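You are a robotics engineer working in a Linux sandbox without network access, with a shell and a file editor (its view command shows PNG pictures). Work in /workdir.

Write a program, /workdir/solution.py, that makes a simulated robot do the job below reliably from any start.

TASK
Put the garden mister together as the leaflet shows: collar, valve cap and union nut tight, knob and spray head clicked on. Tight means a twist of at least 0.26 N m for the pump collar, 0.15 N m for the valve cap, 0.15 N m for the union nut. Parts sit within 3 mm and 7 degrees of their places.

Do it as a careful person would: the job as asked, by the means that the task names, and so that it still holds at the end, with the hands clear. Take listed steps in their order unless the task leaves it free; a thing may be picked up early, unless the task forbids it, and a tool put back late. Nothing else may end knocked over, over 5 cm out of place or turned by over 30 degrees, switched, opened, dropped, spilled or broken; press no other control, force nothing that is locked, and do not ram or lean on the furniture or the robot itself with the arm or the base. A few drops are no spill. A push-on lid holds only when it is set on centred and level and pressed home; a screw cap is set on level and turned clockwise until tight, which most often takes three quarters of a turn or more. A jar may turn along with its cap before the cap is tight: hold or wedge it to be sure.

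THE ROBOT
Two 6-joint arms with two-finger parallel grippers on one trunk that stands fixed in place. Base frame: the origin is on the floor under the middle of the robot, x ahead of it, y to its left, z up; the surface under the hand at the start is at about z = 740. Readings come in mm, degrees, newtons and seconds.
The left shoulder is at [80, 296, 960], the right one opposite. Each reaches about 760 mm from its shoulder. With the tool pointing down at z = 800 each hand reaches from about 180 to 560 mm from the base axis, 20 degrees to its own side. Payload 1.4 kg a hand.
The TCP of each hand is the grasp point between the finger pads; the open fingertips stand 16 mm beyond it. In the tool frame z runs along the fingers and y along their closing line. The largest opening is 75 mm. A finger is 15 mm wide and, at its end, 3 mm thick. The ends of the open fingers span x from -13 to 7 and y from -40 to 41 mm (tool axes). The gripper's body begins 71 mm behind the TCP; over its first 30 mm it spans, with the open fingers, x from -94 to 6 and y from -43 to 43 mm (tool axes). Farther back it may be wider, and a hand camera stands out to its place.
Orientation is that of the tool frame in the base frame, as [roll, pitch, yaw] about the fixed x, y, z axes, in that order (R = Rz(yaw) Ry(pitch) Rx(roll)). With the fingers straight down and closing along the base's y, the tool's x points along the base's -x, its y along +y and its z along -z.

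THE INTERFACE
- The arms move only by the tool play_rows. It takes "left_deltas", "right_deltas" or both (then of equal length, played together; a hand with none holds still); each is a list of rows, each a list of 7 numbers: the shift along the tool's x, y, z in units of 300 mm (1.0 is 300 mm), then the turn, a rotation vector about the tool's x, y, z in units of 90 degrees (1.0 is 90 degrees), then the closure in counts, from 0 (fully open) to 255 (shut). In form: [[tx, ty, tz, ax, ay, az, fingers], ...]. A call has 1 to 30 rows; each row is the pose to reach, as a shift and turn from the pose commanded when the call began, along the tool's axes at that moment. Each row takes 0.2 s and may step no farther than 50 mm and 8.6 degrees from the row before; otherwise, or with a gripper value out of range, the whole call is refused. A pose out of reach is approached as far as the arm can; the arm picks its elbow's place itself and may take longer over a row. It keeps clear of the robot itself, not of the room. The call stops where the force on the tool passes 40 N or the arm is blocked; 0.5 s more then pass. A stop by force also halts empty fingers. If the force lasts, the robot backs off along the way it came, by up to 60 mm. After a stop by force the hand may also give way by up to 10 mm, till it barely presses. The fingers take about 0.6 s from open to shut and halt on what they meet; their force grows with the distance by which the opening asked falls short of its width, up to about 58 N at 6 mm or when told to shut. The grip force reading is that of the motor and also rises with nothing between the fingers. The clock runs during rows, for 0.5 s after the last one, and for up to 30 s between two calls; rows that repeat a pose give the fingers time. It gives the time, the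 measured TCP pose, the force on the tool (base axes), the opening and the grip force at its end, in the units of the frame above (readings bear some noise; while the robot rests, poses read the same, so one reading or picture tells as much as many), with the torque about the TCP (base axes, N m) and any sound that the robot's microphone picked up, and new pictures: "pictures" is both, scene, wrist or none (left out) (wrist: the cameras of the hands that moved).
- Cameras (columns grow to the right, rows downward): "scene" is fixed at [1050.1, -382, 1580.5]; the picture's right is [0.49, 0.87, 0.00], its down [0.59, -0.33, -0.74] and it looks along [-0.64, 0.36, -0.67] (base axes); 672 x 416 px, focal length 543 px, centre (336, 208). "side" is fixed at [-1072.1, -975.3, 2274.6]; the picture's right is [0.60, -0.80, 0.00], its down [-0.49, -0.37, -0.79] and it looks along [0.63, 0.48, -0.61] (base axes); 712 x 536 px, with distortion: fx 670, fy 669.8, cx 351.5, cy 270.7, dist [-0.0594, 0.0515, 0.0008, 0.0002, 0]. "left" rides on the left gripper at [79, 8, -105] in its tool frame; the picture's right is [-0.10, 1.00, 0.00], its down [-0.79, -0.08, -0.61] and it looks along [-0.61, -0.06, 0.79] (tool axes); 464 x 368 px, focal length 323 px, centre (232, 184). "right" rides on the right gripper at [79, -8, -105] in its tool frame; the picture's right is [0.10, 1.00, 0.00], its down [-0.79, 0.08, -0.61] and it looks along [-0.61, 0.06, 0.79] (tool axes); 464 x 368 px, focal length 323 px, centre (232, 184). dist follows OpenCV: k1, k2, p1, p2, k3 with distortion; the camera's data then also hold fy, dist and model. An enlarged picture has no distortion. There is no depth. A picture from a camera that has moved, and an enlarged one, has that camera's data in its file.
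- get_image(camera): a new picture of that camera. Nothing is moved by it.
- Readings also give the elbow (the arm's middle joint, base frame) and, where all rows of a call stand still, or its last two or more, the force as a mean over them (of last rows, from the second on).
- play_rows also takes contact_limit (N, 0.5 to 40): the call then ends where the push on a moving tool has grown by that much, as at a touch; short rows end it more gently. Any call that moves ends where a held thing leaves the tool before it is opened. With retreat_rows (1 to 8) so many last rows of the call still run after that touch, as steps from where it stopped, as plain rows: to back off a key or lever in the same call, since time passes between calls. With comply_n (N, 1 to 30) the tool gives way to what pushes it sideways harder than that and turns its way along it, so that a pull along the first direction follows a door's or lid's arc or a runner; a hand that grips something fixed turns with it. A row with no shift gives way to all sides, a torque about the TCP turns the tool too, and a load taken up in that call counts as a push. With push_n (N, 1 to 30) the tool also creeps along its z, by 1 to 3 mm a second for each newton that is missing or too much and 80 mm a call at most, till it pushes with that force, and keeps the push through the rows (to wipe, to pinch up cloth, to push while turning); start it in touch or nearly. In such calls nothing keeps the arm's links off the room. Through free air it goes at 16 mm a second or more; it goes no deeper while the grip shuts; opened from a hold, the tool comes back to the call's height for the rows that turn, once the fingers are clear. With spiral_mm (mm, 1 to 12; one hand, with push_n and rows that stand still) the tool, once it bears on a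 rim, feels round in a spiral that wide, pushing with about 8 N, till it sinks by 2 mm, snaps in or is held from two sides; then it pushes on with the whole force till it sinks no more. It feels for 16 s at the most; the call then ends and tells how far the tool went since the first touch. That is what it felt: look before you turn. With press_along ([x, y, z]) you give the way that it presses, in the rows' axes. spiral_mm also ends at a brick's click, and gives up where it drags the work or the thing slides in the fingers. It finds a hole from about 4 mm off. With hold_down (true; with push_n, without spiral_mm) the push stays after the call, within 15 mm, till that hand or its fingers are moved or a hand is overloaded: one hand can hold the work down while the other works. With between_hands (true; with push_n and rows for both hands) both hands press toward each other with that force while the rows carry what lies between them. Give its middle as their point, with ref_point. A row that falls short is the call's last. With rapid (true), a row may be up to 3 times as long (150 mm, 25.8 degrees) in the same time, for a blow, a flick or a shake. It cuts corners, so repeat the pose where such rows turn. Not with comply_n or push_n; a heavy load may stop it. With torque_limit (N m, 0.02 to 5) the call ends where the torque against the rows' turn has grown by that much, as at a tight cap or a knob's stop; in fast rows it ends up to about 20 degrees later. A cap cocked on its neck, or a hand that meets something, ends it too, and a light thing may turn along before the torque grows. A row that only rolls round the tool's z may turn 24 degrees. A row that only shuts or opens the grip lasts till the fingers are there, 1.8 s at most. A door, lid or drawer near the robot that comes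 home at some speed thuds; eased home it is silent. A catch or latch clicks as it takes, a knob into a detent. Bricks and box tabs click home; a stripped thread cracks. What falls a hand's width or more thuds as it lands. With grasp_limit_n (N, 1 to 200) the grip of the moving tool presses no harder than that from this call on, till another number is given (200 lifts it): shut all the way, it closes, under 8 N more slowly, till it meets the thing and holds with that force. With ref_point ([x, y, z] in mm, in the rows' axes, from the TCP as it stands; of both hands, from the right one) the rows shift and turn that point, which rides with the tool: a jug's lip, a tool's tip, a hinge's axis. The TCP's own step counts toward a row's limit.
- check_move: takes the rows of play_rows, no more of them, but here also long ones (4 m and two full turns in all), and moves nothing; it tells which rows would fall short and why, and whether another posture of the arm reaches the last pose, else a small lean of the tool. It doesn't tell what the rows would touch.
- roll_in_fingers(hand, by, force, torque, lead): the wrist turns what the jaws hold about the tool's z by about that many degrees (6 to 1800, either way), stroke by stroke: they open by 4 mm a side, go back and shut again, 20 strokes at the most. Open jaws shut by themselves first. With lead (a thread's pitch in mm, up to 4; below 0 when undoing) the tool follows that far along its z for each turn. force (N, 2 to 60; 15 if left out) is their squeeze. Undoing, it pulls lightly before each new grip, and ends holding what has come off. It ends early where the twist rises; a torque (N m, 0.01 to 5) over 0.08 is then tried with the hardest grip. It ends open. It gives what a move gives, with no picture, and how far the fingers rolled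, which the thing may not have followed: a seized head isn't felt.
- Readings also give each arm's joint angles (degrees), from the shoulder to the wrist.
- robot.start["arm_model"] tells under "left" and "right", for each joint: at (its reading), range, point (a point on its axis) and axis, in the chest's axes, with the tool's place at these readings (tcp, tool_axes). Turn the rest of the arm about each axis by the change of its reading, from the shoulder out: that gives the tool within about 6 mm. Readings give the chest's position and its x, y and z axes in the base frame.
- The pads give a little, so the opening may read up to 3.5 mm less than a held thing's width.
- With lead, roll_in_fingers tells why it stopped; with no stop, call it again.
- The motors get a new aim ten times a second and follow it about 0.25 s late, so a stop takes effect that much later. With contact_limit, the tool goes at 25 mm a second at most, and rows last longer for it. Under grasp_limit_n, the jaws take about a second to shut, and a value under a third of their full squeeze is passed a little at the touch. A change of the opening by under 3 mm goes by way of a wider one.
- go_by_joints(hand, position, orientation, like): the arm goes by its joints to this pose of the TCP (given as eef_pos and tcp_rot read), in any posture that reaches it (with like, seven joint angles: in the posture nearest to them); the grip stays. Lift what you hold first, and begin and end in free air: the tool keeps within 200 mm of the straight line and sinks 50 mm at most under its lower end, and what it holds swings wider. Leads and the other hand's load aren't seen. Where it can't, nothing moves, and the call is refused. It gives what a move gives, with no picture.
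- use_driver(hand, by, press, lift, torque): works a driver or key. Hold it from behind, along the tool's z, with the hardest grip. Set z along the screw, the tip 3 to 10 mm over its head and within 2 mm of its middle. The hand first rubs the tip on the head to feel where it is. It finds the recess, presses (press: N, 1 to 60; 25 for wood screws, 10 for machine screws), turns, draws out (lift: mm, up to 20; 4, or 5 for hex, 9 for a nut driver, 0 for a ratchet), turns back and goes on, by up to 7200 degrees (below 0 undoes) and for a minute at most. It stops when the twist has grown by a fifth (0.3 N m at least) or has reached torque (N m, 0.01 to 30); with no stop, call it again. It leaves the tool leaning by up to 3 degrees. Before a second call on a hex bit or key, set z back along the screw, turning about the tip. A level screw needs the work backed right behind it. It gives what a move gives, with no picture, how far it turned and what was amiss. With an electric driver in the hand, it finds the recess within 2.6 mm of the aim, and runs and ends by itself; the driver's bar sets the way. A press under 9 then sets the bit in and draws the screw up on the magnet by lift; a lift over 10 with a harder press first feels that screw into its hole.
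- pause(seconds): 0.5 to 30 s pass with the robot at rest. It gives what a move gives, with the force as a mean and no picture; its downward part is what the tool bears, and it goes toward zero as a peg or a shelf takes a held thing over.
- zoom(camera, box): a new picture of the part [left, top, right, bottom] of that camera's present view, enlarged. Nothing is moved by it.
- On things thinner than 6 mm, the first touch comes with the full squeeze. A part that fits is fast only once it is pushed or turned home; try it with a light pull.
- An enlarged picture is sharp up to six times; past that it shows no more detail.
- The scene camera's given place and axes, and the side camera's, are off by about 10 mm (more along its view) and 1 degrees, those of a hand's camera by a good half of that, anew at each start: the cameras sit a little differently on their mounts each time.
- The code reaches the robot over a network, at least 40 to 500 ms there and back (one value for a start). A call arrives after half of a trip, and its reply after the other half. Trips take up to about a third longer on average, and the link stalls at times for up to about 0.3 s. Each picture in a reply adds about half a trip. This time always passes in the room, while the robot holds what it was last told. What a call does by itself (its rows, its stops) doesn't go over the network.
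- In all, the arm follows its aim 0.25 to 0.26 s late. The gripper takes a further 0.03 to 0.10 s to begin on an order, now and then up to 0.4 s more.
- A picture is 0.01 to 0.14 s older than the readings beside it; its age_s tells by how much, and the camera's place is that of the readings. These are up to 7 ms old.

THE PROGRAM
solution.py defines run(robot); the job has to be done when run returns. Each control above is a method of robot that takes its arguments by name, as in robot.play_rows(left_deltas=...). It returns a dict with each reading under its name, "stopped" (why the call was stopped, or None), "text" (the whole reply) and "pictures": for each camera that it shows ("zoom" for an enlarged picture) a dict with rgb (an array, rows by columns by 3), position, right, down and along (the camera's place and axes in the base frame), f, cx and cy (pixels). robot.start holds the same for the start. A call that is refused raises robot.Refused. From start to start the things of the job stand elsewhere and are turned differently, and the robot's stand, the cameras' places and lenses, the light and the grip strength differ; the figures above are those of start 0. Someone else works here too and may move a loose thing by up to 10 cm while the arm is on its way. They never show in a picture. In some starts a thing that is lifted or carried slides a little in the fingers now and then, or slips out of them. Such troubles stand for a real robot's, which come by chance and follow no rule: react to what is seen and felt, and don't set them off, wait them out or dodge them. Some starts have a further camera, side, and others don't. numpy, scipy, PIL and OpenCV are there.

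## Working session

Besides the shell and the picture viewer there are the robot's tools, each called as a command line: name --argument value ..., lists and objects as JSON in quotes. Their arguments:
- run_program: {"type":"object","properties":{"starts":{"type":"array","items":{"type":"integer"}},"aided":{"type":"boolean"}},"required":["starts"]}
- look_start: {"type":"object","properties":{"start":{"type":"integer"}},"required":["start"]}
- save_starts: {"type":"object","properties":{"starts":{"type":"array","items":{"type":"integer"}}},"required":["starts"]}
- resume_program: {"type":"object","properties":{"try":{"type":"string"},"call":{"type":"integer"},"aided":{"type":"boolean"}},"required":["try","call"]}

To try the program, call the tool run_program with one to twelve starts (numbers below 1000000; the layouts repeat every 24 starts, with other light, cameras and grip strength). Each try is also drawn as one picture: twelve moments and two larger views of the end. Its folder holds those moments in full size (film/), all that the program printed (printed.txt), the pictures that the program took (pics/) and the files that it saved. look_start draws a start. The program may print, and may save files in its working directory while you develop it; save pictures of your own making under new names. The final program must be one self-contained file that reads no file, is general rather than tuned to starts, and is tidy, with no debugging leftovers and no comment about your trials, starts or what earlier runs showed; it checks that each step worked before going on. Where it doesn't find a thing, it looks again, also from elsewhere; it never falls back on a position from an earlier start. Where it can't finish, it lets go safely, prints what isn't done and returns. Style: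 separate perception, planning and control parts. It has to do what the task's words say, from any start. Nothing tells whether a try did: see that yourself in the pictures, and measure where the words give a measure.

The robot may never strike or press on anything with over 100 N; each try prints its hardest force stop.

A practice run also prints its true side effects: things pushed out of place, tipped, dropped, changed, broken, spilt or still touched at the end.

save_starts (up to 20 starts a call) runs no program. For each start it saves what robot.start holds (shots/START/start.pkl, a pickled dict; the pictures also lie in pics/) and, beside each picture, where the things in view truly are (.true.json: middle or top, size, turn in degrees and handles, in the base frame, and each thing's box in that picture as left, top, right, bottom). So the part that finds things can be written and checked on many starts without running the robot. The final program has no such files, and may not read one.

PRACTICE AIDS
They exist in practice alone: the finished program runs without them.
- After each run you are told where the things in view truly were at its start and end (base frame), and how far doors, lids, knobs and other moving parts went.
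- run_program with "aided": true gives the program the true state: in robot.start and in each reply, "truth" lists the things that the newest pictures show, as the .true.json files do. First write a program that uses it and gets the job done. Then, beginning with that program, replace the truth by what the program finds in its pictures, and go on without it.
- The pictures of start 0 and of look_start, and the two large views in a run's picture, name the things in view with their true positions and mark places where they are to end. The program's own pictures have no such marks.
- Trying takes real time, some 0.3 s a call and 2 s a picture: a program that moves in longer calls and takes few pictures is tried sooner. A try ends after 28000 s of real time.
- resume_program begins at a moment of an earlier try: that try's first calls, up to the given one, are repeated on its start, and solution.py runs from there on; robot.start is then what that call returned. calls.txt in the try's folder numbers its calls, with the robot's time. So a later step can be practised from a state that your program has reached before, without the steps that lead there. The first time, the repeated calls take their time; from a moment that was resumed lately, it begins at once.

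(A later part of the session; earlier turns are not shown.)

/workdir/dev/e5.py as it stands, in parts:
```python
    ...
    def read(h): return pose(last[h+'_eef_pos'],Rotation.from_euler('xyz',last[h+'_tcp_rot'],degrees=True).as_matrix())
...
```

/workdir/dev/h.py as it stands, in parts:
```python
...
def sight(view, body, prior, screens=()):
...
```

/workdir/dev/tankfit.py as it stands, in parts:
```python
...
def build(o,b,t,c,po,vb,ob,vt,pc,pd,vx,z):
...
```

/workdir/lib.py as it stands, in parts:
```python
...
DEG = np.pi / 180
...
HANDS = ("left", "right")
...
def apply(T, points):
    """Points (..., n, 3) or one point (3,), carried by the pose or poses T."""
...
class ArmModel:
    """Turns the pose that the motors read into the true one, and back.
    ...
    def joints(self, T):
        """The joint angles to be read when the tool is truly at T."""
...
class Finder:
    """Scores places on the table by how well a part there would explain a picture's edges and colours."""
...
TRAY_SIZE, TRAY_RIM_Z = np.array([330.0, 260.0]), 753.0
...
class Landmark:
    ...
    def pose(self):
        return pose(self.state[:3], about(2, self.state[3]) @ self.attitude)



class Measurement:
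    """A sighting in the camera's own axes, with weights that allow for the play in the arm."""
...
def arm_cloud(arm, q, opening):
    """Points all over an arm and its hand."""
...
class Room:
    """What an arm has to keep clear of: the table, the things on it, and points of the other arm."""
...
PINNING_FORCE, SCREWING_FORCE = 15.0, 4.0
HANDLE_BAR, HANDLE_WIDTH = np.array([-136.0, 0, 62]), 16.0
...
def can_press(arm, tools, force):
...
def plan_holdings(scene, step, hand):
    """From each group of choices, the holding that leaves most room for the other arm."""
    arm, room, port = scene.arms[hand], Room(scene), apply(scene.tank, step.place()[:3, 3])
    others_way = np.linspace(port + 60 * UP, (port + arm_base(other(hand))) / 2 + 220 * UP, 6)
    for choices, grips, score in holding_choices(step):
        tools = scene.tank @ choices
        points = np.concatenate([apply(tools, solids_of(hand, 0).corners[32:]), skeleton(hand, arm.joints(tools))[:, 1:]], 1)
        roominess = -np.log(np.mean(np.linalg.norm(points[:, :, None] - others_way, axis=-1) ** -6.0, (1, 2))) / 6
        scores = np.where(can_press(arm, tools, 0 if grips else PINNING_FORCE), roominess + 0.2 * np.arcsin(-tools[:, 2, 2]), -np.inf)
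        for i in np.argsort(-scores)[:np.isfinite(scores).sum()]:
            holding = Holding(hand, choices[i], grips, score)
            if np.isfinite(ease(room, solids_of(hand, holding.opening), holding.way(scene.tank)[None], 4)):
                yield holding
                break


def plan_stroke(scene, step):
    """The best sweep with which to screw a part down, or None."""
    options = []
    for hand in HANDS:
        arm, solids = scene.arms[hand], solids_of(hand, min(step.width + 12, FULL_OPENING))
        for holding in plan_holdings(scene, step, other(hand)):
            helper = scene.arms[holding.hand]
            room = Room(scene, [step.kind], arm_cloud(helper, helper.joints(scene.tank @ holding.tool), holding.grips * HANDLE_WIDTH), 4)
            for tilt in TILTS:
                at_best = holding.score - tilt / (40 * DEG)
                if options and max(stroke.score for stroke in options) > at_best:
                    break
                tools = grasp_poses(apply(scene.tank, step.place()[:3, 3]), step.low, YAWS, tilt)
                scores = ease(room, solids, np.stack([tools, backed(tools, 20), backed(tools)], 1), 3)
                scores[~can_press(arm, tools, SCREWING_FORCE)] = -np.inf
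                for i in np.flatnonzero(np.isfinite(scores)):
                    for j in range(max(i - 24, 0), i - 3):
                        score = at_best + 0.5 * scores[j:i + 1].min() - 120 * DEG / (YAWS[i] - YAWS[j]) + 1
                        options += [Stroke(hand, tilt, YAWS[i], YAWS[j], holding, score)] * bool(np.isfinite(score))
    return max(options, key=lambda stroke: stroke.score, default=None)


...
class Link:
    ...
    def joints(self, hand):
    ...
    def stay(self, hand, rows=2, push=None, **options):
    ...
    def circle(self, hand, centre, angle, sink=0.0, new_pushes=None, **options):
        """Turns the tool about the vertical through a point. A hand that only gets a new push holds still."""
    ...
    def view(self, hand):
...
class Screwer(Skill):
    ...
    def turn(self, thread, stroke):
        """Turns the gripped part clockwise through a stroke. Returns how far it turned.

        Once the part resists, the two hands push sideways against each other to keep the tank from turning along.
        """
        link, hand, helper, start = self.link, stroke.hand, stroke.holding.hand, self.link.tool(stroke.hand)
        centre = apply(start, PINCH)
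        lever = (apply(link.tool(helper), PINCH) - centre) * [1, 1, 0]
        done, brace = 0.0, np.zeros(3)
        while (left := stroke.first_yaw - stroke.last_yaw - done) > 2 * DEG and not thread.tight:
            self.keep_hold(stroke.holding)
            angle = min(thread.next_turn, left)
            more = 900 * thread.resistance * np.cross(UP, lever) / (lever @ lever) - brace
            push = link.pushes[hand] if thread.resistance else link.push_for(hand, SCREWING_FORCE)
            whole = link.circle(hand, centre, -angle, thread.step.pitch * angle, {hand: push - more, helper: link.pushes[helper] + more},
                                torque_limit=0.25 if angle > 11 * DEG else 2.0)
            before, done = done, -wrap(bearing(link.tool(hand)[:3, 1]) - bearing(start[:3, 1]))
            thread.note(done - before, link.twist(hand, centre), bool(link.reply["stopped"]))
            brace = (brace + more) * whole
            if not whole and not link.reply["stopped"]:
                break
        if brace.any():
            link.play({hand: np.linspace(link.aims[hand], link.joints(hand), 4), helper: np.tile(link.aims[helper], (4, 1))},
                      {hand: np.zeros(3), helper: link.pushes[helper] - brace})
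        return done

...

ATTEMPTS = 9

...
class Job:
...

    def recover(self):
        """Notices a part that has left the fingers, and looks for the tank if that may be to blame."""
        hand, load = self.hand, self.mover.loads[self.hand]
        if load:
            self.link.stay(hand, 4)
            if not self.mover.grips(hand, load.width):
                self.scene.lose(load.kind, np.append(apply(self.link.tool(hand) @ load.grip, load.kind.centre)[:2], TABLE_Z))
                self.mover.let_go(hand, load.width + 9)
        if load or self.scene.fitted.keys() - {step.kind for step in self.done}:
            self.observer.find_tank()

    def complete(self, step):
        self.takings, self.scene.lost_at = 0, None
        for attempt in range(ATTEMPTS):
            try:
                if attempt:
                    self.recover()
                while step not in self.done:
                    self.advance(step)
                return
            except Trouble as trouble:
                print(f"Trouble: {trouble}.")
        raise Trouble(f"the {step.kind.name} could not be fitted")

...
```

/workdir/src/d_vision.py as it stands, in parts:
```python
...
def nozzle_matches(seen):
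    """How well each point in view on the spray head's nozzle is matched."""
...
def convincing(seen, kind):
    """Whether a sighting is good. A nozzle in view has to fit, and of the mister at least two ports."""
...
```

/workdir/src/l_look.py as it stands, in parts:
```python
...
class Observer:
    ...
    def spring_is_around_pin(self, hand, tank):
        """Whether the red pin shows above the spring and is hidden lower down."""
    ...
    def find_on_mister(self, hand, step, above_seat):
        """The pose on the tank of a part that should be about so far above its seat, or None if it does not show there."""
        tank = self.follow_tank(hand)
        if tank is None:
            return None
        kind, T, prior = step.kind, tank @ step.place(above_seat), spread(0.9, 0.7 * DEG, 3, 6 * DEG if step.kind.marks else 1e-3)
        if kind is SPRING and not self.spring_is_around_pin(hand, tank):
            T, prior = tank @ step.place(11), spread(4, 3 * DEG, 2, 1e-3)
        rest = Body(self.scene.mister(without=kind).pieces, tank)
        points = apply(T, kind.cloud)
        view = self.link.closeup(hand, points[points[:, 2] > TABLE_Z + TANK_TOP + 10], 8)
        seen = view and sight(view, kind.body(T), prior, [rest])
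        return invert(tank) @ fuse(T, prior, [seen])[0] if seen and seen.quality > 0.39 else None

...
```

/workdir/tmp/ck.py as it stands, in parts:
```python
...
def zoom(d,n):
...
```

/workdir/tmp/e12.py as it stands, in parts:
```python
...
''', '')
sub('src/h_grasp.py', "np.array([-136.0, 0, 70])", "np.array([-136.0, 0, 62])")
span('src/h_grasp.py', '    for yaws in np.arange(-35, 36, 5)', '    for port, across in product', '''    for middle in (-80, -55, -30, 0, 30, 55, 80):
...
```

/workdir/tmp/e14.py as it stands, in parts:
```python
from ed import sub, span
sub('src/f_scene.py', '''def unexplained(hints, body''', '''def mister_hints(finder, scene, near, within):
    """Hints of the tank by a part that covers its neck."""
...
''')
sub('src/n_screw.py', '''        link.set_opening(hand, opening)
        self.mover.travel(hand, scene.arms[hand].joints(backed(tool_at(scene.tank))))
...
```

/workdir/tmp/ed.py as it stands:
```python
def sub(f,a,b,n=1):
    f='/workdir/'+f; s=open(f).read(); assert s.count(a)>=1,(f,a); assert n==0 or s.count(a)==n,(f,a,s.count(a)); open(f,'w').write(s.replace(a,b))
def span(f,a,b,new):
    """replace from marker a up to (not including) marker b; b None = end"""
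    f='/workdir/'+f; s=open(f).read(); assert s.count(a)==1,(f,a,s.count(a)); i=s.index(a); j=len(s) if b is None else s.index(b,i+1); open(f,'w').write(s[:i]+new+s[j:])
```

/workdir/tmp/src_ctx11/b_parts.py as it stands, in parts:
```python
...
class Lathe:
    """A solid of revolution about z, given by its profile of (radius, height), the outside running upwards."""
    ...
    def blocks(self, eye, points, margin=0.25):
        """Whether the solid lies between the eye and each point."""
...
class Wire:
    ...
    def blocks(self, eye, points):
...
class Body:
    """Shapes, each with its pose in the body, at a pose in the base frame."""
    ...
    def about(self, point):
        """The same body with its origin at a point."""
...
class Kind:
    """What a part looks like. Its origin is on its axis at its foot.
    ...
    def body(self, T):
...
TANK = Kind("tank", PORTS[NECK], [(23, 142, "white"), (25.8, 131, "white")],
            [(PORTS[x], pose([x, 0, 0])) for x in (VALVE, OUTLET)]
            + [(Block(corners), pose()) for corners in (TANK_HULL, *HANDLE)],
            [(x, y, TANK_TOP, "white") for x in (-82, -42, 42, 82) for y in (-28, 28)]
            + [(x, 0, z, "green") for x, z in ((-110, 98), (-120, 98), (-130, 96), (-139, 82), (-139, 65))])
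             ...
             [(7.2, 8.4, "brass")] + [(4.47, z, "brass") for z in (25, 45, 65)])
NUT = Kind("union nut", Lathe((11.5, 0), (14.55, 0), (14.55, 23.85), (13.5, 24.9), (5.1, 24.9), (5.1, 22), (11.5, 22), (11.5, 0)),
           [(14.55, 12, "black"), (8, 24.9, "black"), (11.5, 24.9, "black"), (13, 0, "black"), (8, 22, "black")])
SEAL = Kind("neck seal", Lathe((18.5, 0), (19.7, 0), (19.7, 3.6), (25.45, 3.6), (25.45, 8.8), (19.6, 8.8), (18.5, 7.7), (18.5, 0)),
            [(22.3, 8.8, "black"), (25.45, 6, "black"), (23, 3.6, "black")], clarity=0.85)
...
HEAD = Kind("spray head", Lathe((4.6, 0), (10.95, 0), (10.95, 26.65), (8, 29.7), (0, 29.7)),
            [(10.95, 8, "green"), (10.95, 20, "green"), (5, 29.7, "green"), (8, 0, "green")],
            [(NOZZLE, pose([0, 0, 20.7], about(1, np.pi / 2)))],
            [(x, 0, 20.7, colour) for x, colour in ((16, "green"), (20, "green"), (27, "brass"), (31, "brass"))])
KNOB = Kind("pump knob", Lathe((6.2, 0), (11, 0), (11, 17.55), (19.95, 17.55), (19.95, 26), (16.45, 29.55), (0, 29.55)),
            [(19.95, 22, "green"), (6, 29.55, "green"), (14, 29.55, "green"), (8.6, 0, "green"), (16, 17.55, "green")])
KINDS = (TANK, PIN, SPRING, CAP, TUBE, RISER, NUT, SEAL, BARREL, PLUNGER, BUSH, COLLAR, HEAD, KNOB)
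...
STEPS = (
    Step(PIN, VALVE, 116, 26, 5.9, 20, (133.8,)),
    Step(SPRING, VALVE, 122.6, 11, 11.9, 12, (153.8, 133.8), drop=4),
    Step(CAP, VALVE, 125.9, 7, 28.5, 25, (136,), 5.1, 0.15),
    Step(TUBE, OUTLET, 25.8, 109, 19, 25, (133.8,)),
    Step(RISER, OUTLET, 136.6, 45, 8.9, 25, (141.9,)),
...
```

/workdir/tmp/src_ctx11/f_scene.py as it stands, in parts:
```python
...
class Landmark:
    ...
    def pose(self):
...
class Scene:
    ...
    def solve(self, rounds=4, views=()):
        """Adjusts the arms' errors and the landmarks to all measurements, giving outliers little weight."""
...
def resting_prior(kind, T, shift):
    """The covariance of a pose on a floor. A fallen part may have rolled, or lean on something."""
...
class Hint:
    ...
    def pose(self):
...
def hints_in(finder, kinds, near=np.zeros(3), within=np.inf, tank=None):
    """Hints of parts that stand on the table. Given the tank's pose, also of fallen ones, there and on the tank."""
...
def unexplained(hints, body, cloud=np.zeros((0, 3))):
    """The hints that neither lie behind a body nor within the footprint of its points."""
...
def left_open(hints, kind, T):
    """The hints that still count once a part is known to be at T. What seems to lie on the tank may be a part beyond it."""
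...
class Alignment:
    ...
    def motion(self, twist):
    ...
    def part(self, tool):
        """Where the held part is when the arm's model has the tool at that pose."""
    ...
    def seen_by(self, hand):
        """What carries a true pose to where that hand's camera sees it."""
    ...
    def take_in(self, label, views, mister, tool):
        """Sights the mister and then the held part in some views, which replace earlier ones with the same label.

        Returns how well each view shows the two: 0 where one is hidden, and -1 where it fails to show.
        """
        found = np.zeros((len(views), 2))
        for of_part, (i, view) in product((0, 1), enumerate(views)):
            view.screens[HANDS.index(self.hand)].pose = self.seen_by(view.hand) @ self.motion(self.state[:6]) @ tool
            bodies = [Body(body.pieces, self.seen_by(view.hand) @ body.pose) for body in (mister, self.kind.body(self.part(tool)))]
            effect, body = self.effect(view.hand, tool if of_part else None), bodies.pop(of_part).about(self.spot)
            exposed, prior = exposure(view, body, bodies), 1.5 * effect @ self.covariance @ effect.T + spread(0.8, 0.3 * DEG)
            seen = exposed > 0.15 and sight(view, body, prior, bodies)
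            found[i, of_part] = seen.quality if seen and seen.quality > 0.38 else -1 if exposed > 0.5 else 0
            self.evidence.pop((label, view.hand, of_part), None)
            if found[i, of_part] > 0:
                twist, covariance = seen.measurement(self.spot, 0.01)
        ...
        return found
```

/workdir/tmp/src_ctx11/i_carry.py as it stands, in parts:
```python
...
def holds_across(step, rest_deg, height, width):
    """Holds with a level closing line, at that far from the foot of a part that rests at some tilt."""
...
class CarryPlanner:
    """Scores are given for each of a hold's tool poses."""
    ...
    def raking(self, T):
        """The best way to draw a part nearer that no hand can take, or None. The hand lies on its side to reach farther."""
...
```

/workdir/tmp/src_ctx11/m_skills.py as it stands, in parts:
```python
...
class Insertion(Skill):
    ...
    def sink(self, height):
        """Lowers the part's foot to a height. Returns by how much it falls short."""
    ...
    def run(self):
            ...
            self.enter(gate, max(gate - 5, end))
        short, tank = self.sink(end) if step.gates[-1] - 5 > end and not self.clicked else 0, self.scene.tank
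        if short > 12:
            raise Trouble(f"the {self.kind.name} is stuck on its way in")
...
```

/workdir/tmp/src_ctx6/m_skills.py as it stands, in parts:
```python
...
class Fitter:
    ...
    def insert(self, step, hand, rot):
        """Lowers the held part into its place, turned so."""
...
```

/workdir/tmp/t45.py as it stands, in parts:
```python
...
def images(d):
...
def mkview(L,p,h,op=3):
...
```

```bash
cd /workdir/tmp; cat > e62.py <<'EOF'
from ed import sub
sub('src/p_job.py', '''    def recover(self):
        """Notices a part that has left the fingers, and looks for the tank if that may be to blame."""
        hand, load = self.hand, self.mover.loads[self.hand]
        if load:
            self.link.stay(hand, 4)
''', '''    def recover(self, regrip):
        """Notices a part that has left the fingers, and looks for the tank if that may be to blame."""
        hand, load = self.hand, self.mover.loads[self.hand]
        if load:
            load.final = load.final and not regrip
            self.link.stay(hand, 4)
''')
sub('src/p_job.py', '''                    self.recover()
''', '''                    self.recover(regrip=attempt == ATTEMPTS // 2 + 1)
''')
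sub('src/p_job.py', '''            except Trouble as trouble:
                print(f"Trouble: {trouble}.")''', '''            except (Trouble, self.link.robot.Refused) as trouble:
                print(f"Trouble: {trouble}.")''')
sub('src/p_job.py', 'ATTEMPTS = 9', 'ATTEMPTS = 11')
sub('src/h_grasp.py', '''        scores = np.where(can_press(arm, tools, 0 if grips else PINNING_FORCE), roominess + 0.2 * np.arcsin(-tools[:, 2, 2]), -np.inf)
''', '''        scores = roominess + 0.2 * np.arcsin(-tools[:, 2, 2])
        scores[~can_press(arm, tools, 0 if grips else PINNING_FORCE)] = -np.inf
''')
sub('src/h_grasp.py', '''            room = Room(scene, [step.kind], arm_cloud(helper, helper.joints(scene.tank @ holding.tool), holding.grips * HANDLE_WIDTH), 4)
''', '''            helper_cloud = arm_cloud(helper, helper.joints(scene.tank @ holding.tool), holding.grips * HANDLE_WIDTH)
            room = Room(scene, [step.kind], helper_cloud, 4)
''')
sub('src/n_screw.py', '''            whole = link.circle(hand, centre, -angle, thread.step.pitch * angle, {hand: push - more, helper: link.pushes[helper] + more},
                                torque_limit''', '''            pushes = {hand: push - more, helper: link.pushes[helper] + more}
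            whole = link.circle(hand, centre, -angle, thread.step.pitch * angle, pushes,
                                torque_limit''')
sub('src/f_scene.py', '''self.attitude)



class''', '''self.attitude)


class''')
EOF
python3 e62.py; cd ..; cat > build.sh <<'EOF'
#!/bin/bash
# usage: build.sh [dev files appended]
cd /workdir; python3 - <<'PY'
import glob
open('lib.py','w').write('\n\n\n'.join(open(f).read().strip('\n') for f in sorted(glob.glob('src/*.py')))+'\n')
PY
cat lib.py "$@" > solution.py; python3 -m py_compile solution.py
EOF
./build.sh dev/h.py; awk 'length>130{print FILENAME": "FNR": "length}' src/*.py; python3 -m pyflakes lib.py 2>&1 | head; python3 - <<'EOF'
import ast,re
src=open('/workdir/lib.py').read(); t=ast.parse(src)
names=set()
for n in ast.walk(t):
    if isinstance(n,(ast.FunctionDef,ast.ClassDef)): names.add(n.name)
for n in t.body:
    if isinstance(n,ast.Assign):
        for x in ast.walk(n.targets[0]):
            if isinstance(x,ast.Name): names.add(x.id)
    if isinstance(n,(ast.Import,ast.ImportFrom)):
        for a in n.names: names.add(a.asname or a.name)
print([n for n in names if len(re.findall(r'\b'+n+r'\b',src))<2])
EOF
grep -c "" lib.py
```

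```text
src/b_parts.py: 232: 131
src/f_scene.py: 135: 131
src/f_scene.py: 227: 133
src/f_scene.py: 325: 131
src/i_carry.py: 127: 131
src/i_carry.py: 140: 133
src/i_carry.py: 157: 131
src/m_skills.py: 139: 131
python3.13: No module named pyflakes
[]
2915
```

```bash
cd /workdir/tmp; cat > e63.py <<'EOF'
from ed import sub
sub('src/b_parts.py', '''NUT = Kind("union nut", Lathe((11.5, 0), (14.55, 0), (14.55, 23.85), (13.5, 24.9), (5.1, 24.9), (5.1, 22), (11.5, 22), (11.5, 0)),
''', '''NUT = Kind("union nut", Lathe((11.5, 0), (14.55, 0), (14.55, 23.85), (13.5, 24.9), (5.1, 24.9), (5.1, 22), (11.5, 22),
                              (11.5, 0)),
''') if False else None
import re
for f,n in (('b_parts',232),('f_scene',135),('f_scene',227),('f_scene',325),('i_carry',127),('i_carry',140),('i_carry',157),('m_skills',139)):
    print(f,n,open(f'/workdir/src/{f}.py').read().split('\n')[n-1])
EOF
python3 e63.py
```

```text
b_parts 232 SEAL = Kind("neck seal", Lathe((18.5, 0), (19.7, 0), (19.7, 3.6), (25.45, 3.6), (25.45, 8.8), (19.6, 8.8), (18.5, 7.7), (18.5, 0)),
f_scene 135             off = np.concatenate([(errors - ArmModel.USUAL_ERRORS).ravel(), np.outer(states[:, 2] - floors, [0, 0, 1, 0]).ravel()])
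f_scene 227     hints = [hint for hint in hints if hint.kind is not kind and (kind is TANK or hint.floor < TRAY_RIM_Z or not kind.body(T).blocks(
f_scene 325             bodies = [Body(body.pieces, self.seen_by(view.hand) @ body.pose) for body in (mister, self.kind.body(self.part(tool)))]
i_carry 127                  for place in places for hold in holds_across(self.step, rest_deg, *place) if not final or abs(hold.tilt - 5) < 86]
i_carry 140         """The best way to take a part at T that also serves on the mister, or None. A lying spray head is taken below its nozzle."""
i_carry 157                 for short, lean, side in product(np.arange(0, self.kind.radius, 5), range(44, 77, 3), (-1, 1)) if way > 10 else ():
m_skills 139         if short > 3 and self.kind is SPRING and not self.observer.spring_is_around_pin(hand, self.alignment.seen_by(hand) @ tank):
```

```bash
cd /workdir/tmp; cat > e63.py <<'EOF'
from ed import sub
sub('src/b_parts.py', '''(19.6, 8.8), (18.5, 7.7), (18.5, 0)),
''', '''(19.6, 8.8), (18.5, 7.7),
                               (18.5, 0)),
''')
sub('src/f_scene.py', '''            off = np.concatenate([(errors - ArmModel.USUAL_ERRORS).ravel(), np.outer(states[:, 2] - floors, [0, 0, 1, 0]).ravel()])
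''', '''            off = np.append(errors - ArmModel.USUAL_ERRORS, np.outer(states[:, 2] - floors, [0, 0, 1, 0]))
''')
sub('src/f_scene.py', '''    hints = [hint for hint in hints if hint.kind is not kind and (kind is TANK or hint.floor < TRAY_RIM_Z or not kind.body(T).blocks(
        hint.view.eye, (3 * hint.middle - 2 * hint.view.eye)[None])[0])]
    return unexplained(hints, kind.body(T), apply(T, kind.cloud))
''', '''    def mistaken(hint):
        beyond = 3 * hint.middle - 2 * hint.view.eye
        return kind is not TANK and hint.floor >= TRAY_RIM_Z and kind.body(T).blocks(hint.view.eye, beyond[None])[0]

    hints = [hint for hint in hints if hint.kind is not kind and not mistaken(hint)]
    return unexplained(hints, kind.body(T), apply(T, kind.cloud))
''')
sub('src/f_scene.py', '''            view.screens[HANDS.index(self.hand)].pose = self.seen_by(view.hand) @ self.motion(self.state[:6]) @ tool
            bodies = [Body(body.pieces, self.seen_by(view.hand) @ body.pose) for body in (mister, self.kind.body(self.part(tool)))]
''', '''            as_seen = self.seen_by(view.hand)
            view.screens[HANDS.index(self.hand)].pose = as_seen @ self.motion(self.state[:6]) @ tool
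            bodies = [Body(body.pieces, as_seen @ body.pose) for body in (mister, self.kind.body(self.part(tool)))]
''')
sub('src/i_carry.py', '''                 for place in places for hold in holds_across(self.step, rest_deg, *place) if not final or abs(hold.tilt - 5) < 86]
''', '''                 for place in places for hold in holds_across(self.step, rest_deg, *place)
                 if not final or abs(hold.tilt - 5) < 86]
''')
sub('src/i_carry.py', '''        """The best way to take a part at T that also serves on the mister, or None. A lying spray head is taken below its nozzle."""
''', '''        """The best way to take a part at T that also serves on the mister, or None. A lying head is taken below its nozzle."""
''')
sub('src/i_carry.py', '''                for short, lean, side in product(np.arange(0, self.kind.radius, 5), range(44, 77, 3), (-1, 1)) if way > 10 else ():
''', '''                if way <= 10:
                    continue
                for short, lean, side in product(np.arange(0, self.kind.radius, 5), range(44, 77, 3), (-1, 1)):
''')
sub('src/m_skills.py', '''        short, tank = self.sink(end) if step.gates[-1] - 5 > end and not self.clicked else 0, self.scene.tank
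''', '''        short = self.sink(end) if step.gates[-1] - 5 > end and not self.clicked else 0
        tank = self.alignment.seen_by(hand) @ self.scene.tank
''')
sub('src/m_skills.py', '''spring_is_around_pin(hand, self.alignment.seen_by(hand) @ tank):''', '''spring_is_around_pin(hand, tank):''')
EOF
python3 e63.py; cd ..; ./build.sh dev/h.py; awk 'length>130{print FILENAME": "FNR": "length}' src/*.py
cat > tmp/t52.py <<'EOF'
from t45 import *
d='/workdir/runs/039_start24'; job=load(d+'/ck_survey.pkl'); S=job.scene; e=S.arms['left'].errors.copy(); S.solve(); print(abs(S.arms['left'].errors-e).max())
F=[Finder(mkview(job.link,p,h)) for _,(f,p,h) in zip(range(3),images(d))]
H=[x for f in F for x in hints_in(f,KINDS,tank=None)]; print(len(H),len(left_open(H,HEAD,S.loose[HEAD].pose)))
T=S.loose[HEAD].pose; v=mkview(job.link,zoom(d,23),'right')
for t in (0,180):
    U=T@pose(rot=about(2,t*DEG)); s=sight(v,HEAD.body(U),resting_prior(HEAD,U,3.5)); print(t,s.quality,convincing(s,HEAD),len(nozzle_matches(s)))
print(convincing(None,HEAD), plan_stroke(S,STEPS[2]).score, CarryPlanner(S,STEPS[-1]).raking(S.loose[KNOB].pose) is not None)
EOF
cd tmp; OMP_NUM_THREADS=1 python3 t52.py
```

```text
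0.002374237701211257
68 62
0 0.816506761163435 True 146
180 0.5629220150240462 False 101
False -0.9223750573203524 False
```

run_program --starts '[12,13,14,15]'

```text
start 12: the program ran to its end; ended at 1270 s after 840 calls; force stops 0; side effects: none; picture: runs/040_start12/film.png
truly, at the start (base frame, mm): garden mister tank middle [595.0, -7.0, 811.0], turned -61.0 degrees; neck seal middle [507.0, 401.0, 748.0], turned 43.0 degrees; pump barrel middle [824.0, 226.0, 790.0], turned -65.0 degrees; pump plunger middle [394.0, 29.0, 808.0], turned 16.0 degrees; guide bush middle [431.0, -103.0, 752.0], turned 11.0 degrees; valve pin middle [392.0, -392.0, 763.0], turned -89.0 degrees; valve spring middle [662.0, -359.0, 754.0], turned -147.0 degrees; dip tube middle [622.0, -249.0, 802.0], turned -87.0 degrees; riser pipe middle [637.0, -288.0, 781.0], turned 139.0 degrees; pump collar middle [417.0, 249.0, 759.0], turned 111.0 degrees; pump knob middle [403.0, 97.0, 755.0], turned -67.0 degrees; valve cap middle [510.0, -420.0, 755.0], turned 15.0 degrees; union nut middle [522.0, -231.0, 757.0], turned -107.0 degrees; spray head middle [496.0, -523.0, 755.0], turned 16.0 degrees; parts tray middle [526.0, -323.0, 757.0], turned -87.0 degrees
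truly, at the end (base frame, mm): garden mister tank middle [574.0, -19.0, 811.0], turned -70.0 degrees; neck seal middle [583.0, -42.0, 885.0], turned -12.0 degrees; pump barrel middle [824.0, 226.0, 790.0], turned -65.0 degrees; pump plunger middle [394.0, 29.0, 808.0], turned 16.0 degrees; guide bush middle [431.0, -103.0, 752.0], turned 11.0 degrees; valve spring middle [606.0, -107.0, 873.0], turned -133.0 degrees; dip tube middle [559.0, 20.0, 824.0], turned -80.0 degrees; riser pipe middle [559.0, 20.0, 914.0], turned 165.0 degrees; pump collar middle [417.0, 249.0, 759.0], turned 111.0 degrees; pump knob middle [403.0, 97.0, 755.0], turned -67.0 degrees; valve cap middle [607.0, -108.0, 876.0], turned -151.0 degrees; union nut middle [559.0, 20.0, 878.0], turned 121.0 degrees; spray head middle [496.0, -523.0, 755.0], turned 16.0 degrees; parts tray middle [526.0, -323.0, 757.0], turned -87.0 degrees; parts tray middle [527.0, 327.0, 746.0], turned -88.0 degrees
Trouble: there is no way to bring the pump barrel to the mister.
Trouble: there is no way to bring the pump barrel to the mister.
Trouble: there is no way to bring the pump barrel to the mister.
Trouble: there is no way to bring the pump barrel to the mister.
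Trouble: there is no way to bring the pump barrel to the mister.
Trouble: there is no way to bring the pump barrel to the mister.
Trouble: there is no way to bring the pump barrel to the mister.
Trouble: there is no way to bring the pump barrel to the mister.
Trouble: there is no way to bring the pump barrel to the mister.
Trouble: there is no way to bring the pump barrel to the mister.
Trouble: there is no way to bring the pump barrel to the mister.
Giving up: the pump barrel could not be fitted.
Not done: pump barrel, pump plunger, guide bush, pump collar, spray head, pump knob.

start 13: the program ran to its end; ended at 2722 s after 1814 calls; force stops 0; side effects: none; picture: runs/040_start13/film.png
truly, at the start (base frame, mm): garden mister tank middle [564.0, -28.0, 811.0], turned -92.0 degrees; neck seal middle [381.0, 15.0, 744.0], turned -163.0 degrees; pump barrel middle [502.0, 287.0, 794.0], turned -136.0 degrees; pump plunger middle [551.0, 206.0, 811.0], turned -123.0 degrees; guide bush middle [303.0, 233.0, 754.0], turned 144.0 degrees; valve pin middle [524.0, -256.0, 763.0], turned -79.0 degrees; valve spring middle [561.0, -346.0, 754.0], turned -45.0 degrees; dip tube middle [583.0, -268.0, 802.0], turned -85.0 degrees; riser pipe middle [390.0, -152.0, 777.0], turned 113.0 degrees; pump collar middle [372.0, 373.0, 759.0], turned 38.0 degrees; pump knob middle [702.0, 388.0, 755.0], turned 31.0 degrees; valve cap middle [426.0, -49.0, 751.0], turned 104.0 degrees; union nut middle [616.0, -442.0, 757.0], turned 106.0 degrees; spray head middle [365.0, -334.0, 759.0], turned 99.0 degrees; parts tray middle [485.0, 290.0, 746.0], turned -90.0 degrees; parts tray middle [489.0, -346.0, 757.0], turned -85.0 degrees
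truly, at the end (base frame, mm): garden mister tank middle [558.0, -32.0, 811.0], turned -89.0 degrees; neck seal middle [558.0, -58.0, 882.0], turned 147.0 degrees; pump barrel middle [558.0, -58.0, 845.0], turned -133.0 degrees; pump plunger middle [558.0, -58.0, 867.0], turned -148.0 degrees; guide bush middle [303.0, 233.0, 754.0], turned 144.0 degrees; valve pin middle [559.0, -127.0, 875.0], turned -77.0 degrees; valve spring middle [560.0, -127.0, 873.0], turned -49.0 degrees; dip tube middle [558.0, 9.0, 824.0], turned -38.0 degrees; riser pipe middle [558.0, 9.0, 914.0], turned 136.0 degrees; pump collar middle [372.0, 373.0, 759.0], turned 38.0 degrees; pump knob middle [702.0, 388.0, 755.0], turned 31.0 degrees; valve cap middle [559.0, -127.0, 876.0], turned -90.0 degrees; union nut middle [558.0, 9.0, 878.0], turned -15.0 degrees; spray head middle [365.0, -334.0, 759.0], turned 99.0 degrees; parts tray middle [489.0, -346.0, 757.0], turned -85.0 degrees; parts tray middle [485.0, 290.0, 746.0], turned -90.0 degrees
Trouble: the guide bush is nowhere to be seen.
Trouble: the guide bush is nowhere to be seen.
Trouble: the guide bush is nowhere to be seen.
Trouble: the guide bush is nowhere to be seen.
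Trouble: the guide bush is nowhere to be seen.
Trouble: the guide bush is nowhere to be seen.
Trouble: the guide bush is nowhere to be seen.
Trouble: the guide bush is nowhere to be seen.
Trouble: the guide bush is nowhere to be seen.
Trouble: the guide bush is nowhere to be seen.
Trouble: the guide bush is nowhere to be seen.
Giving up: the guide bush could not be fitted.
Not done: guide bush, pump collar, spray head, pump knob.

start 14: the program ran to its end; ended at 2238 s after 1681 calls; force stops 0; side effects: none; picture: runs/040_start14/film.png
truly, at the start (base frame, mm): garden mister tank middle [513.0, 30.0, 811.0], turned 89.0 degrees; neck seal middle [335.0, 254.0, 748.0], turned -78.0 degrees; pump barrel middle [501.0, 437.0, 794.0], turned -6.0 degrees; pump plunger middle [511.0, 313.0, 811.0], turned -58.0 degrees; guide bush middle [300.0, -21.0, 752.0], turned -84.0 degrees; valve pin middle [475.0, -351.0, 763.0], turned 50.0 degrees; valve spring middle [448.0, -141.0, 750.0], turned -93.0 degrees; dip tube middle [535.0, -220.0, 802.0], turned -90.0 degrees; riser pipe middle [249.0, -377.0, 777.0], turned 120.0 degrees; pump collar middle [345.0, 370.0, 759.0], turned -78.0 degrees; pump knob middle [284.0, 447.0, 759.0], turned 119.0 degrees; valve cap middle [454.0, -278.0, 755.0], turned -36.0 degrees; union nut middle [542.0, -266.0, 757.0], turned -166.0 degrees; spray head middle [284.0, -469.0, 755.0], turned -119.0 degrees; parts tray middle [435.0, -290.0, 757.0], turned -90.0 degrees; parts tray middle [435.0, 340.0, 746.0], turned -90.0 degrees
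truly, at the end (base frame, mm): garden mister tank middle [518.0, 17.0, 811.0], turned 83.0 degrees; neck seal middle [521.0, 43.0, 882.0], turned -73.0 degrees; pump barrel middle [521.0, 43.0, 845.0], turned -36.0 degrees; pump plunger middle [520.0, 44.0, 866.0], turned -95.0 degrees; guide bush middle [521.0, 43.0, 899.0], turned -37.0 degrees; valve pin middle [529.0, 110.0, 875.0], turned 137.0 degrees; valve spring middle [529.0, 111.0, 873.0], turned -68.0 degrees; dip tube middle [513.0, -25.0, 824.0], turned -34.0 degrees; riser pipe middle [513.0, -25.0, 914.0], turned -114.0 degrees; pump collar middle [521.0, 43.0, 886.0], turned 14.0 degrees; pump knob middle [520.0, 44.0, 933.0], turned -5.0 degrees; valve cap middle [529.0, 110.0, 876.0], turned 131.0 degrees; union nut middle [513.0, -25.0, 878.0], turned -8.0 degrees; spray head middle [525.0, -26.0, 952.0], turned 83.0 degrees; parts tray middle [435.0, 340.0, 746.0], turned -90.0 degrees; parts tray middle [435.0, -290.0, 757.0], turned -90.0 degrees
Trouble: the valve spring has missed the pin.
Trouble: the valve spring has missed the pin.
Trouble: the valve spring has missed the pin.
Trouble: the valve spring has missed the pin.
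Trouble: the valve spring has missed the pin.
Trouble: the valve spring has missed the pin.
The mister is put together.

start 15: the program ran to its end; ended at 2294 s after 1965 calls; force stops 0; side effects: none; picture: runs/040_start15/film.png
truly, at the start (base frame, mm): garden mister tank middle [485.0, 2.0, 811.0], turned 139.0 degrees; neck seal middle [282.0, -110.0, 744.0], turned -105.0 degrees; pump barrel middle [449.0, 308.0, 794.0], turned 124.0 degrees; pump plunger middle [505.0, 416.0, 811.0], turned 4.0 degrees; guide bush middle [270.0, 40.0, 752.0], turned 51.0 degrees; valve pin middle [436.0, -430.0, 763.0], turned -91.0 degrees; valve spring middle [421.0, -232.0, 754.0], turned -124.0 degrees; dip tube middle [535.0, -270.0, 802.0], turned -90.0 degrees; riser pipe middle [527.0, -186.0, 777.0], turned 34.0 degrees; pump collar middle [338.0, 303.0, 759.0], turned 90.0 degrees; pump knob middle [338.0, 407.0, 759.0], turned -136.0 degrees; valve cap middle [445.0, -498.0, 751.0], turned -147.0 degrees; union nut middle [355.0, -531.0, 753.0], turned -156.0 degrees; spray head middle [249.0, -287.0, 749.0], turned -129.0 degrees; parts tray middle [435.0, -340.0, 757.0], turned -90.0 degrees; parts tray middle [427.0, 308.0, 746.0], turned -94.0 degrees
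truly, at the end (base frame, mm): garden mister tank middle [506.0, 7.0, 811.0], turned 152.0 degrees; neck seal middle [282.0, -110.0, 744.0], turned -105.0 degrees; pump barrel middle [449.0, 308.0, 794.0], turned 124.0 degrees; pump plunger middle [505.0, 416.0, 811.0], turned 4.0 degrees; guide bush middle [270.0, 40.0, 752.0], turned 51.0 degrees; valve pin middle [525.0, -384.0, 763.0], turned -83.0 degrees; valve spring middle [421.0, -232.0, 754.0], turned -124.0 degrees; dip tube middle [535.0, -270.0, 802.0], turned -90.0 degrees; riser pipe middle [527.0, -186.0, 777.0], turned 34.0 degrees; pump collar middle [338.0, 303.0, 759.0], turned 90.0 degrees; pump knob middle [338.0, 407.0, 759.0], turned -136.0 degrees; valve cap middle [445.0, -498.0, 751.0], turned -147.0 degrees; union nut middle [355.0, -531.0, 753.0], turned -156.0 degrees; spray head middle [249.0, -287.0, 749.0], turned -129.0 degrees; parts tray middle [435.0, -340.0, 757.0], turned -90.0 degrees; parts tray middle [427.0, 308.0, 746.0], turned -94.0 degrees
Trouble: the valve pin does not go in.
Trouble: the valve pin does not go in.
Trouble: the valve pin does not go in.
Trouble: the valve pin does not go in.
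Trouble: the valve pin does not go in.
Trouble: the valve pin does not go in.
Trouble: the valve pin does not go in.
Trouble: the valve pin does not go in.
Trouble: the valve pin does not go in.
Trouble: the valve pin and the tank do not show as expected.
Trouble: the watching arm is in the way.
Giving up: the valve pin could not be fitted.
Not done: valve pin, valve spring, valve cap, dip tube, riser pipe, union nut, neck seal, pump barrel, pump plunger, guide bush, pump collar, spray head, pump knob.
```

```bash
cd /workdir; cp -r src tmp/src_040; head -c 6000 runs/040_start15/log.txt | cut -c1-150 | grep -E "hint|missing|=====|tank" | head -50; rm -f tmp/v.png; python3 tmp/mont.py tmp/v.png 2 0.95 runs/040_start15/pics/000_scene.png runs/040_start13/pics/000_scene.png runs/040_start12/pics/000_scene.png runs/040_start14/pics/000_scene.png
```

```text
[23]   hint pump barrel 0.68 [443.  307.1 791.6] tilt 0 -> (np.float64(0.74), array([442.4, 306.6, 795. ]), 0)
[25]   hint dip tube 0.63 [ 529.6 -264.3  800. ] tilt 0 -> (np.float64(0.64), array([ 529.9, -265. ,  804.3]), 0)
[27]   hint neck seal 0.75 [ 276.4 -110.7  746.4] tilt 0 -> (np.float64(0.67), array([ 274.3, -108.5,  746.6]), 1)
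[29]   hint pump knob 0.68 [332.4 410.4 756.8] tilt 0 -> (np.float64(0.8), array([330.4, 411. , 760.2]), 0)
[31]   hint pump plunger 0.62 [500.6 416.2 809.5] tilt 0 -> (np.float64(0.73), array([499.7, 415.9, 810.9]), 0)
[33]   hint valve cap 0.67 [ 440.5 -494.   752.5] tilt 0 -> (np.float64(0.77), array([ 441.2, -494.7,  754.8]), 0)
[35]   hint union nut 0.69 [ 349.8 -529.5  754.5] tilt 0 -> (np.float64(0.76), array([ 350.4, -528.9,  757. ]), 0)
[36]   hint valve pin 0.54 [ 433.4 -431.3  760.9] tilt 0 -> (np.float64(0.72), array([ 431.1, -431.2,  762. ]), 0)
[38]   hint riser pipe 0.52 [ 518.8 -181.9  778.7] tilt 0 -> (np.float64(0.81), array([ 520.4, -182.6,  778.7]), 1)
[40]   hint guide bush 0.54 [263.   50.4 753.5] tilt 0 -> (np.float64(0.77), array([261.3,  40.9, 751.5]), 0)
[42] inspect right tank [450.7   9.8 740. ] 0.47/1.0 REJECT
[43] inspect right tank [450.7   9.8 740. ] 0.48/1.0 [ 1.4  2.7 -0.3]
[43]   hint tank 0.75 [450.7   9.8 866. ] tilt 0 -> (np.float64(0.48), array([453.9,  13.6, 865.7]), 1)
[46]   hint spray head 0.49 [588.3 -10.9 756.9] tilt 0 -> None
[48]   hint spray head 0.43 [598.7  12.9 756.9] tilt 0 -> None
[50]   hint pump collar 0.62 [331.4 302.1 756.7] tilt 0 -> (np.float64(0.73), array([326.6, 305.4, 758.4]), 1)
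[53]   hint spray head 0.48 [609.6   8.9 756.9] tilt 0 -> None
[55]   hint spray head 0.42 [595.  -15.2 756.9] tilt 0 -> None
[58]   hint spray head 0.45 [ 232.9 -224.4  756.9] tilt 0 -> None
[60]   hint spray head 0.45 [ 240.6 -253.   756.9] tilt 0 -> None
[62]   hint spray head 0.44 [ 235.4 -283.3  756.9] tilt 0 -> None
[63]   hint valve spring 0.60 [ 414.4 -226.6  751.6] tilt 0 -> (np.float64(0.54), array([ 414.3, -230.7,  755.7]), 1)
[66]   hint spray head 0.42 [614.6  52.3 756.9] tilt 0 -> None
[70]   hint spray head 0.51 [ 239.1 -263.3  756.9] tilt 0 -> None
[72]   hint spray head 0.46 [ 234.2 -285.7  756.9] tilt 0 -> None
[76]   hint spray head 0.49 [592.6  -1.1 756.9] tilt 0 -> None
[78]   hint spray head 0.42 [582.7 -21.2 756.9] tilt 0 -> None
[84]   hint spray head 0.52 [ 239.6 -302.8  756.9] tilt 0 -> None
[96]   hint spray head 0.51 [ 242.8 -275.5  756.9] tilt 0 -> None
[98]   hint spray head 0.44 [ 231.3 -294.8  756.9] tilt 0 -> None
[102]   hint spray head 0.50 [622.4 -33.1 756.9] tilt 0 -> None
[106]   hint spray head 0.51 [ 231.2 -255.4  756.9] tilt 0 -> None
```

View /workdir/tmp/v.png

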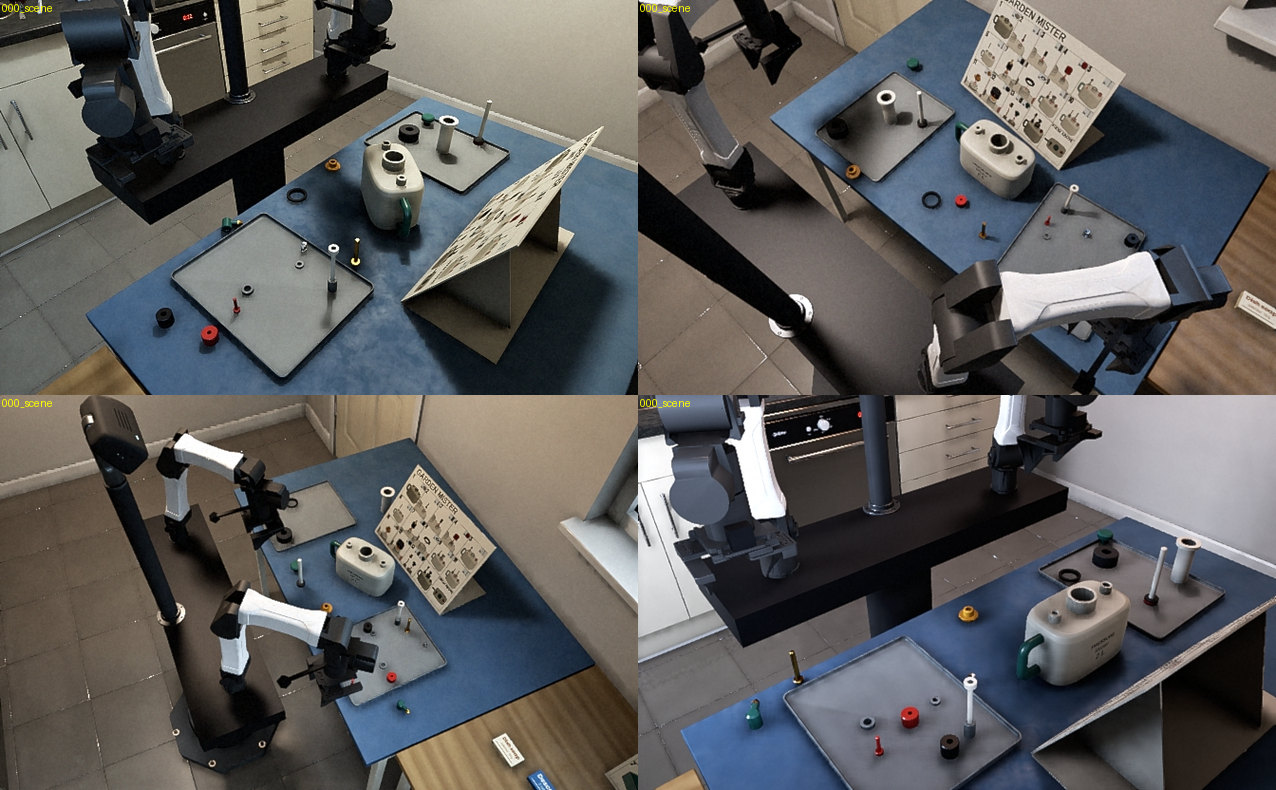

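save_starts --starts '[12,13,14,15,16,17,18,19,20,21,22,23]'

```text
shots/12: start.pkl, pics/000_scene.true.json, pics/000_right.true.json, pics/000_left.true.json, pics/000_side.true.json
shots/13: start.pkl, pics/000_scene.true.json, pics/000_right.true.json, pics/000_left.true.json, pics/000_side.true.json
shots/14: start.pkl, pics/000_scene.true.json, pics/000_right.true.json, pics/000_left.true.json, pics/000_side.true.json
shots/15: start.pkl, pics/000_scene.true.json, pics/000_right.true.json, pics/000_left.true.json, pics/000_side.true.json
shots/16: start.pkl, pics/000_scene.true.json, pics/000_right.true.json, pics/000_left.true.json, pics/000_side.true.json
shots/17: start.pkl, pics/000_scene.true.json, pics/000_right.true.json, pics/000_left.true.json, pics/000_side.true.json
shots/18: start.pkl, pics/000_scene.true.json, pics/000_right.true.json, pics/000_left.true.json, pics/000_side.true.json
shots/19: start.pkl, pics/000_scene.true.json, pics/000_right.true.json, pics/000_left.true.json, pics/000_side.true.json
shots/20: start.pkl, pics/000_scene.true.json, pics/000_right.true.json, pics/000_left.true.json, pics/000_side.true.json
shots/21: start.pkl, pics/000_scene.true.json, pics/000_right.true.json, pics/000_left.true.json, pics/000_side.true.json
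shots/22: start.pkl, pics/000_scene.true.json, pics/000_right.true.json, pics/000_left.true.json, pics/000_side.true.json
shots/23: start.pkl, pics/000_scene.true.json, pics/000_right.true.json, pics/000_left.true.json, pics/000_side.true.json
```

```bash
cd /workdir; cat > tmp/t53.py <<'EOF'
import json,glob,numpy as np,sys
NORM={'neck seal':4.4,'pump barrel':49.6,'pump plunger':67.5,'guide bush':11.5,'valve pin':19,'valve spring':9.7,'dip tube':58,'riser pipe':36.7,'pump collar':14.7,'pump knob':14.8,'valve cap':10.5,'union nut':12.5,'spray head':14.9}
for s in range(12,24):
    T={}
    for f in sorted(glob.glob(f'shots/{s}/pics/*.true.json')):
        j=json.load(open(f)); j=j if isinstance(j,list) else j.get('things',j)
        for t in j: T[t['name']+(str(t['centre'][1]>0) if 'tray' in t['name'] else '')]=t
    out=[]
    for n,t in T.items():
        c=np.array(t['centre'])
        if 'tank' in n: out.insert(0,f"TANK {c[:2].astype(int).tolist()} yaw {t['yaw']:.0f}"); continue
        if n not in NORM: continue
        r=min(np.hypot(c[0]-60,c[1]-y) for y in (300,-300))
        if t.get('tilt',0)>1 or r>620 or r<240 or c[0]<270: out.append(f"{n} {c.astype(int).tolist()} r{r:.0f} tilt {t.get('tilt')}")
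    print(s,'; '.join(out),'| unseen',[n for n in NORM if n not in T])
EOF
python3 tmp/t53.py; rm -f tmp/v.png; python3 tmp/mont.py tmp/v.png 3 0.75 $(for s in 16 17 18 19 20 21 22 23; do echo shots/$s/pics/000_scene.png; done)
```

```text
12 TANK [595, -7] yaw -61; pump barrel [824, 226, 790] r768 tilt 0 | unseen []
13 TANK [564, -28] yaw -92; guide bush [303, 233, 754] r252 tilt 10; pump knob [702, 388, 755] r648 tilt 0 | unseen []
14 TANK [513, 30] yaw 89; riser pipe [249, -377, 777] r204 tilt 0 | unseen []
15 TANK [485, 2] yaw 139; spray head [249, -287, 749] r189 tilt 90 | unseen []
16 TANK [462, 36] yaw -167 | unseen []
17 TANK [473, 33] yaw -5; pump plunger [711, 230, 808] r655 tilt 0; pump knob [253, 183, 755] r226 tilt 0 | unseen []
18 TANK [420, 60] yaw 169; pump knob [633, 1, 755] r646 tilt 0 | unseen []
19 TANK [396, 76] yaw 5; union nut [240, -110, 753] r262 tilt 0 | unseen []
20 TANK [505, -13] yaw -75; pump knob [679, 248, 755] r621 tilt 0 | unseen []
21 TANK [521, -1] yaw -91; valve pin [662, -144, 759] r622 tilt 0; union nut [730, -258, 753] r671 tilt 0 | unseen []
22 TANK [414, -89] yaw -9; pump barrel [750, 158, 790] r704 tilt 0 | unseen []
23 TANK [490, 68] yaw -159; valve pin [708, -236, 759] r651 tilt 0; pump knob [679, 465, 755] r641 tilt 0 | unseen []
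```

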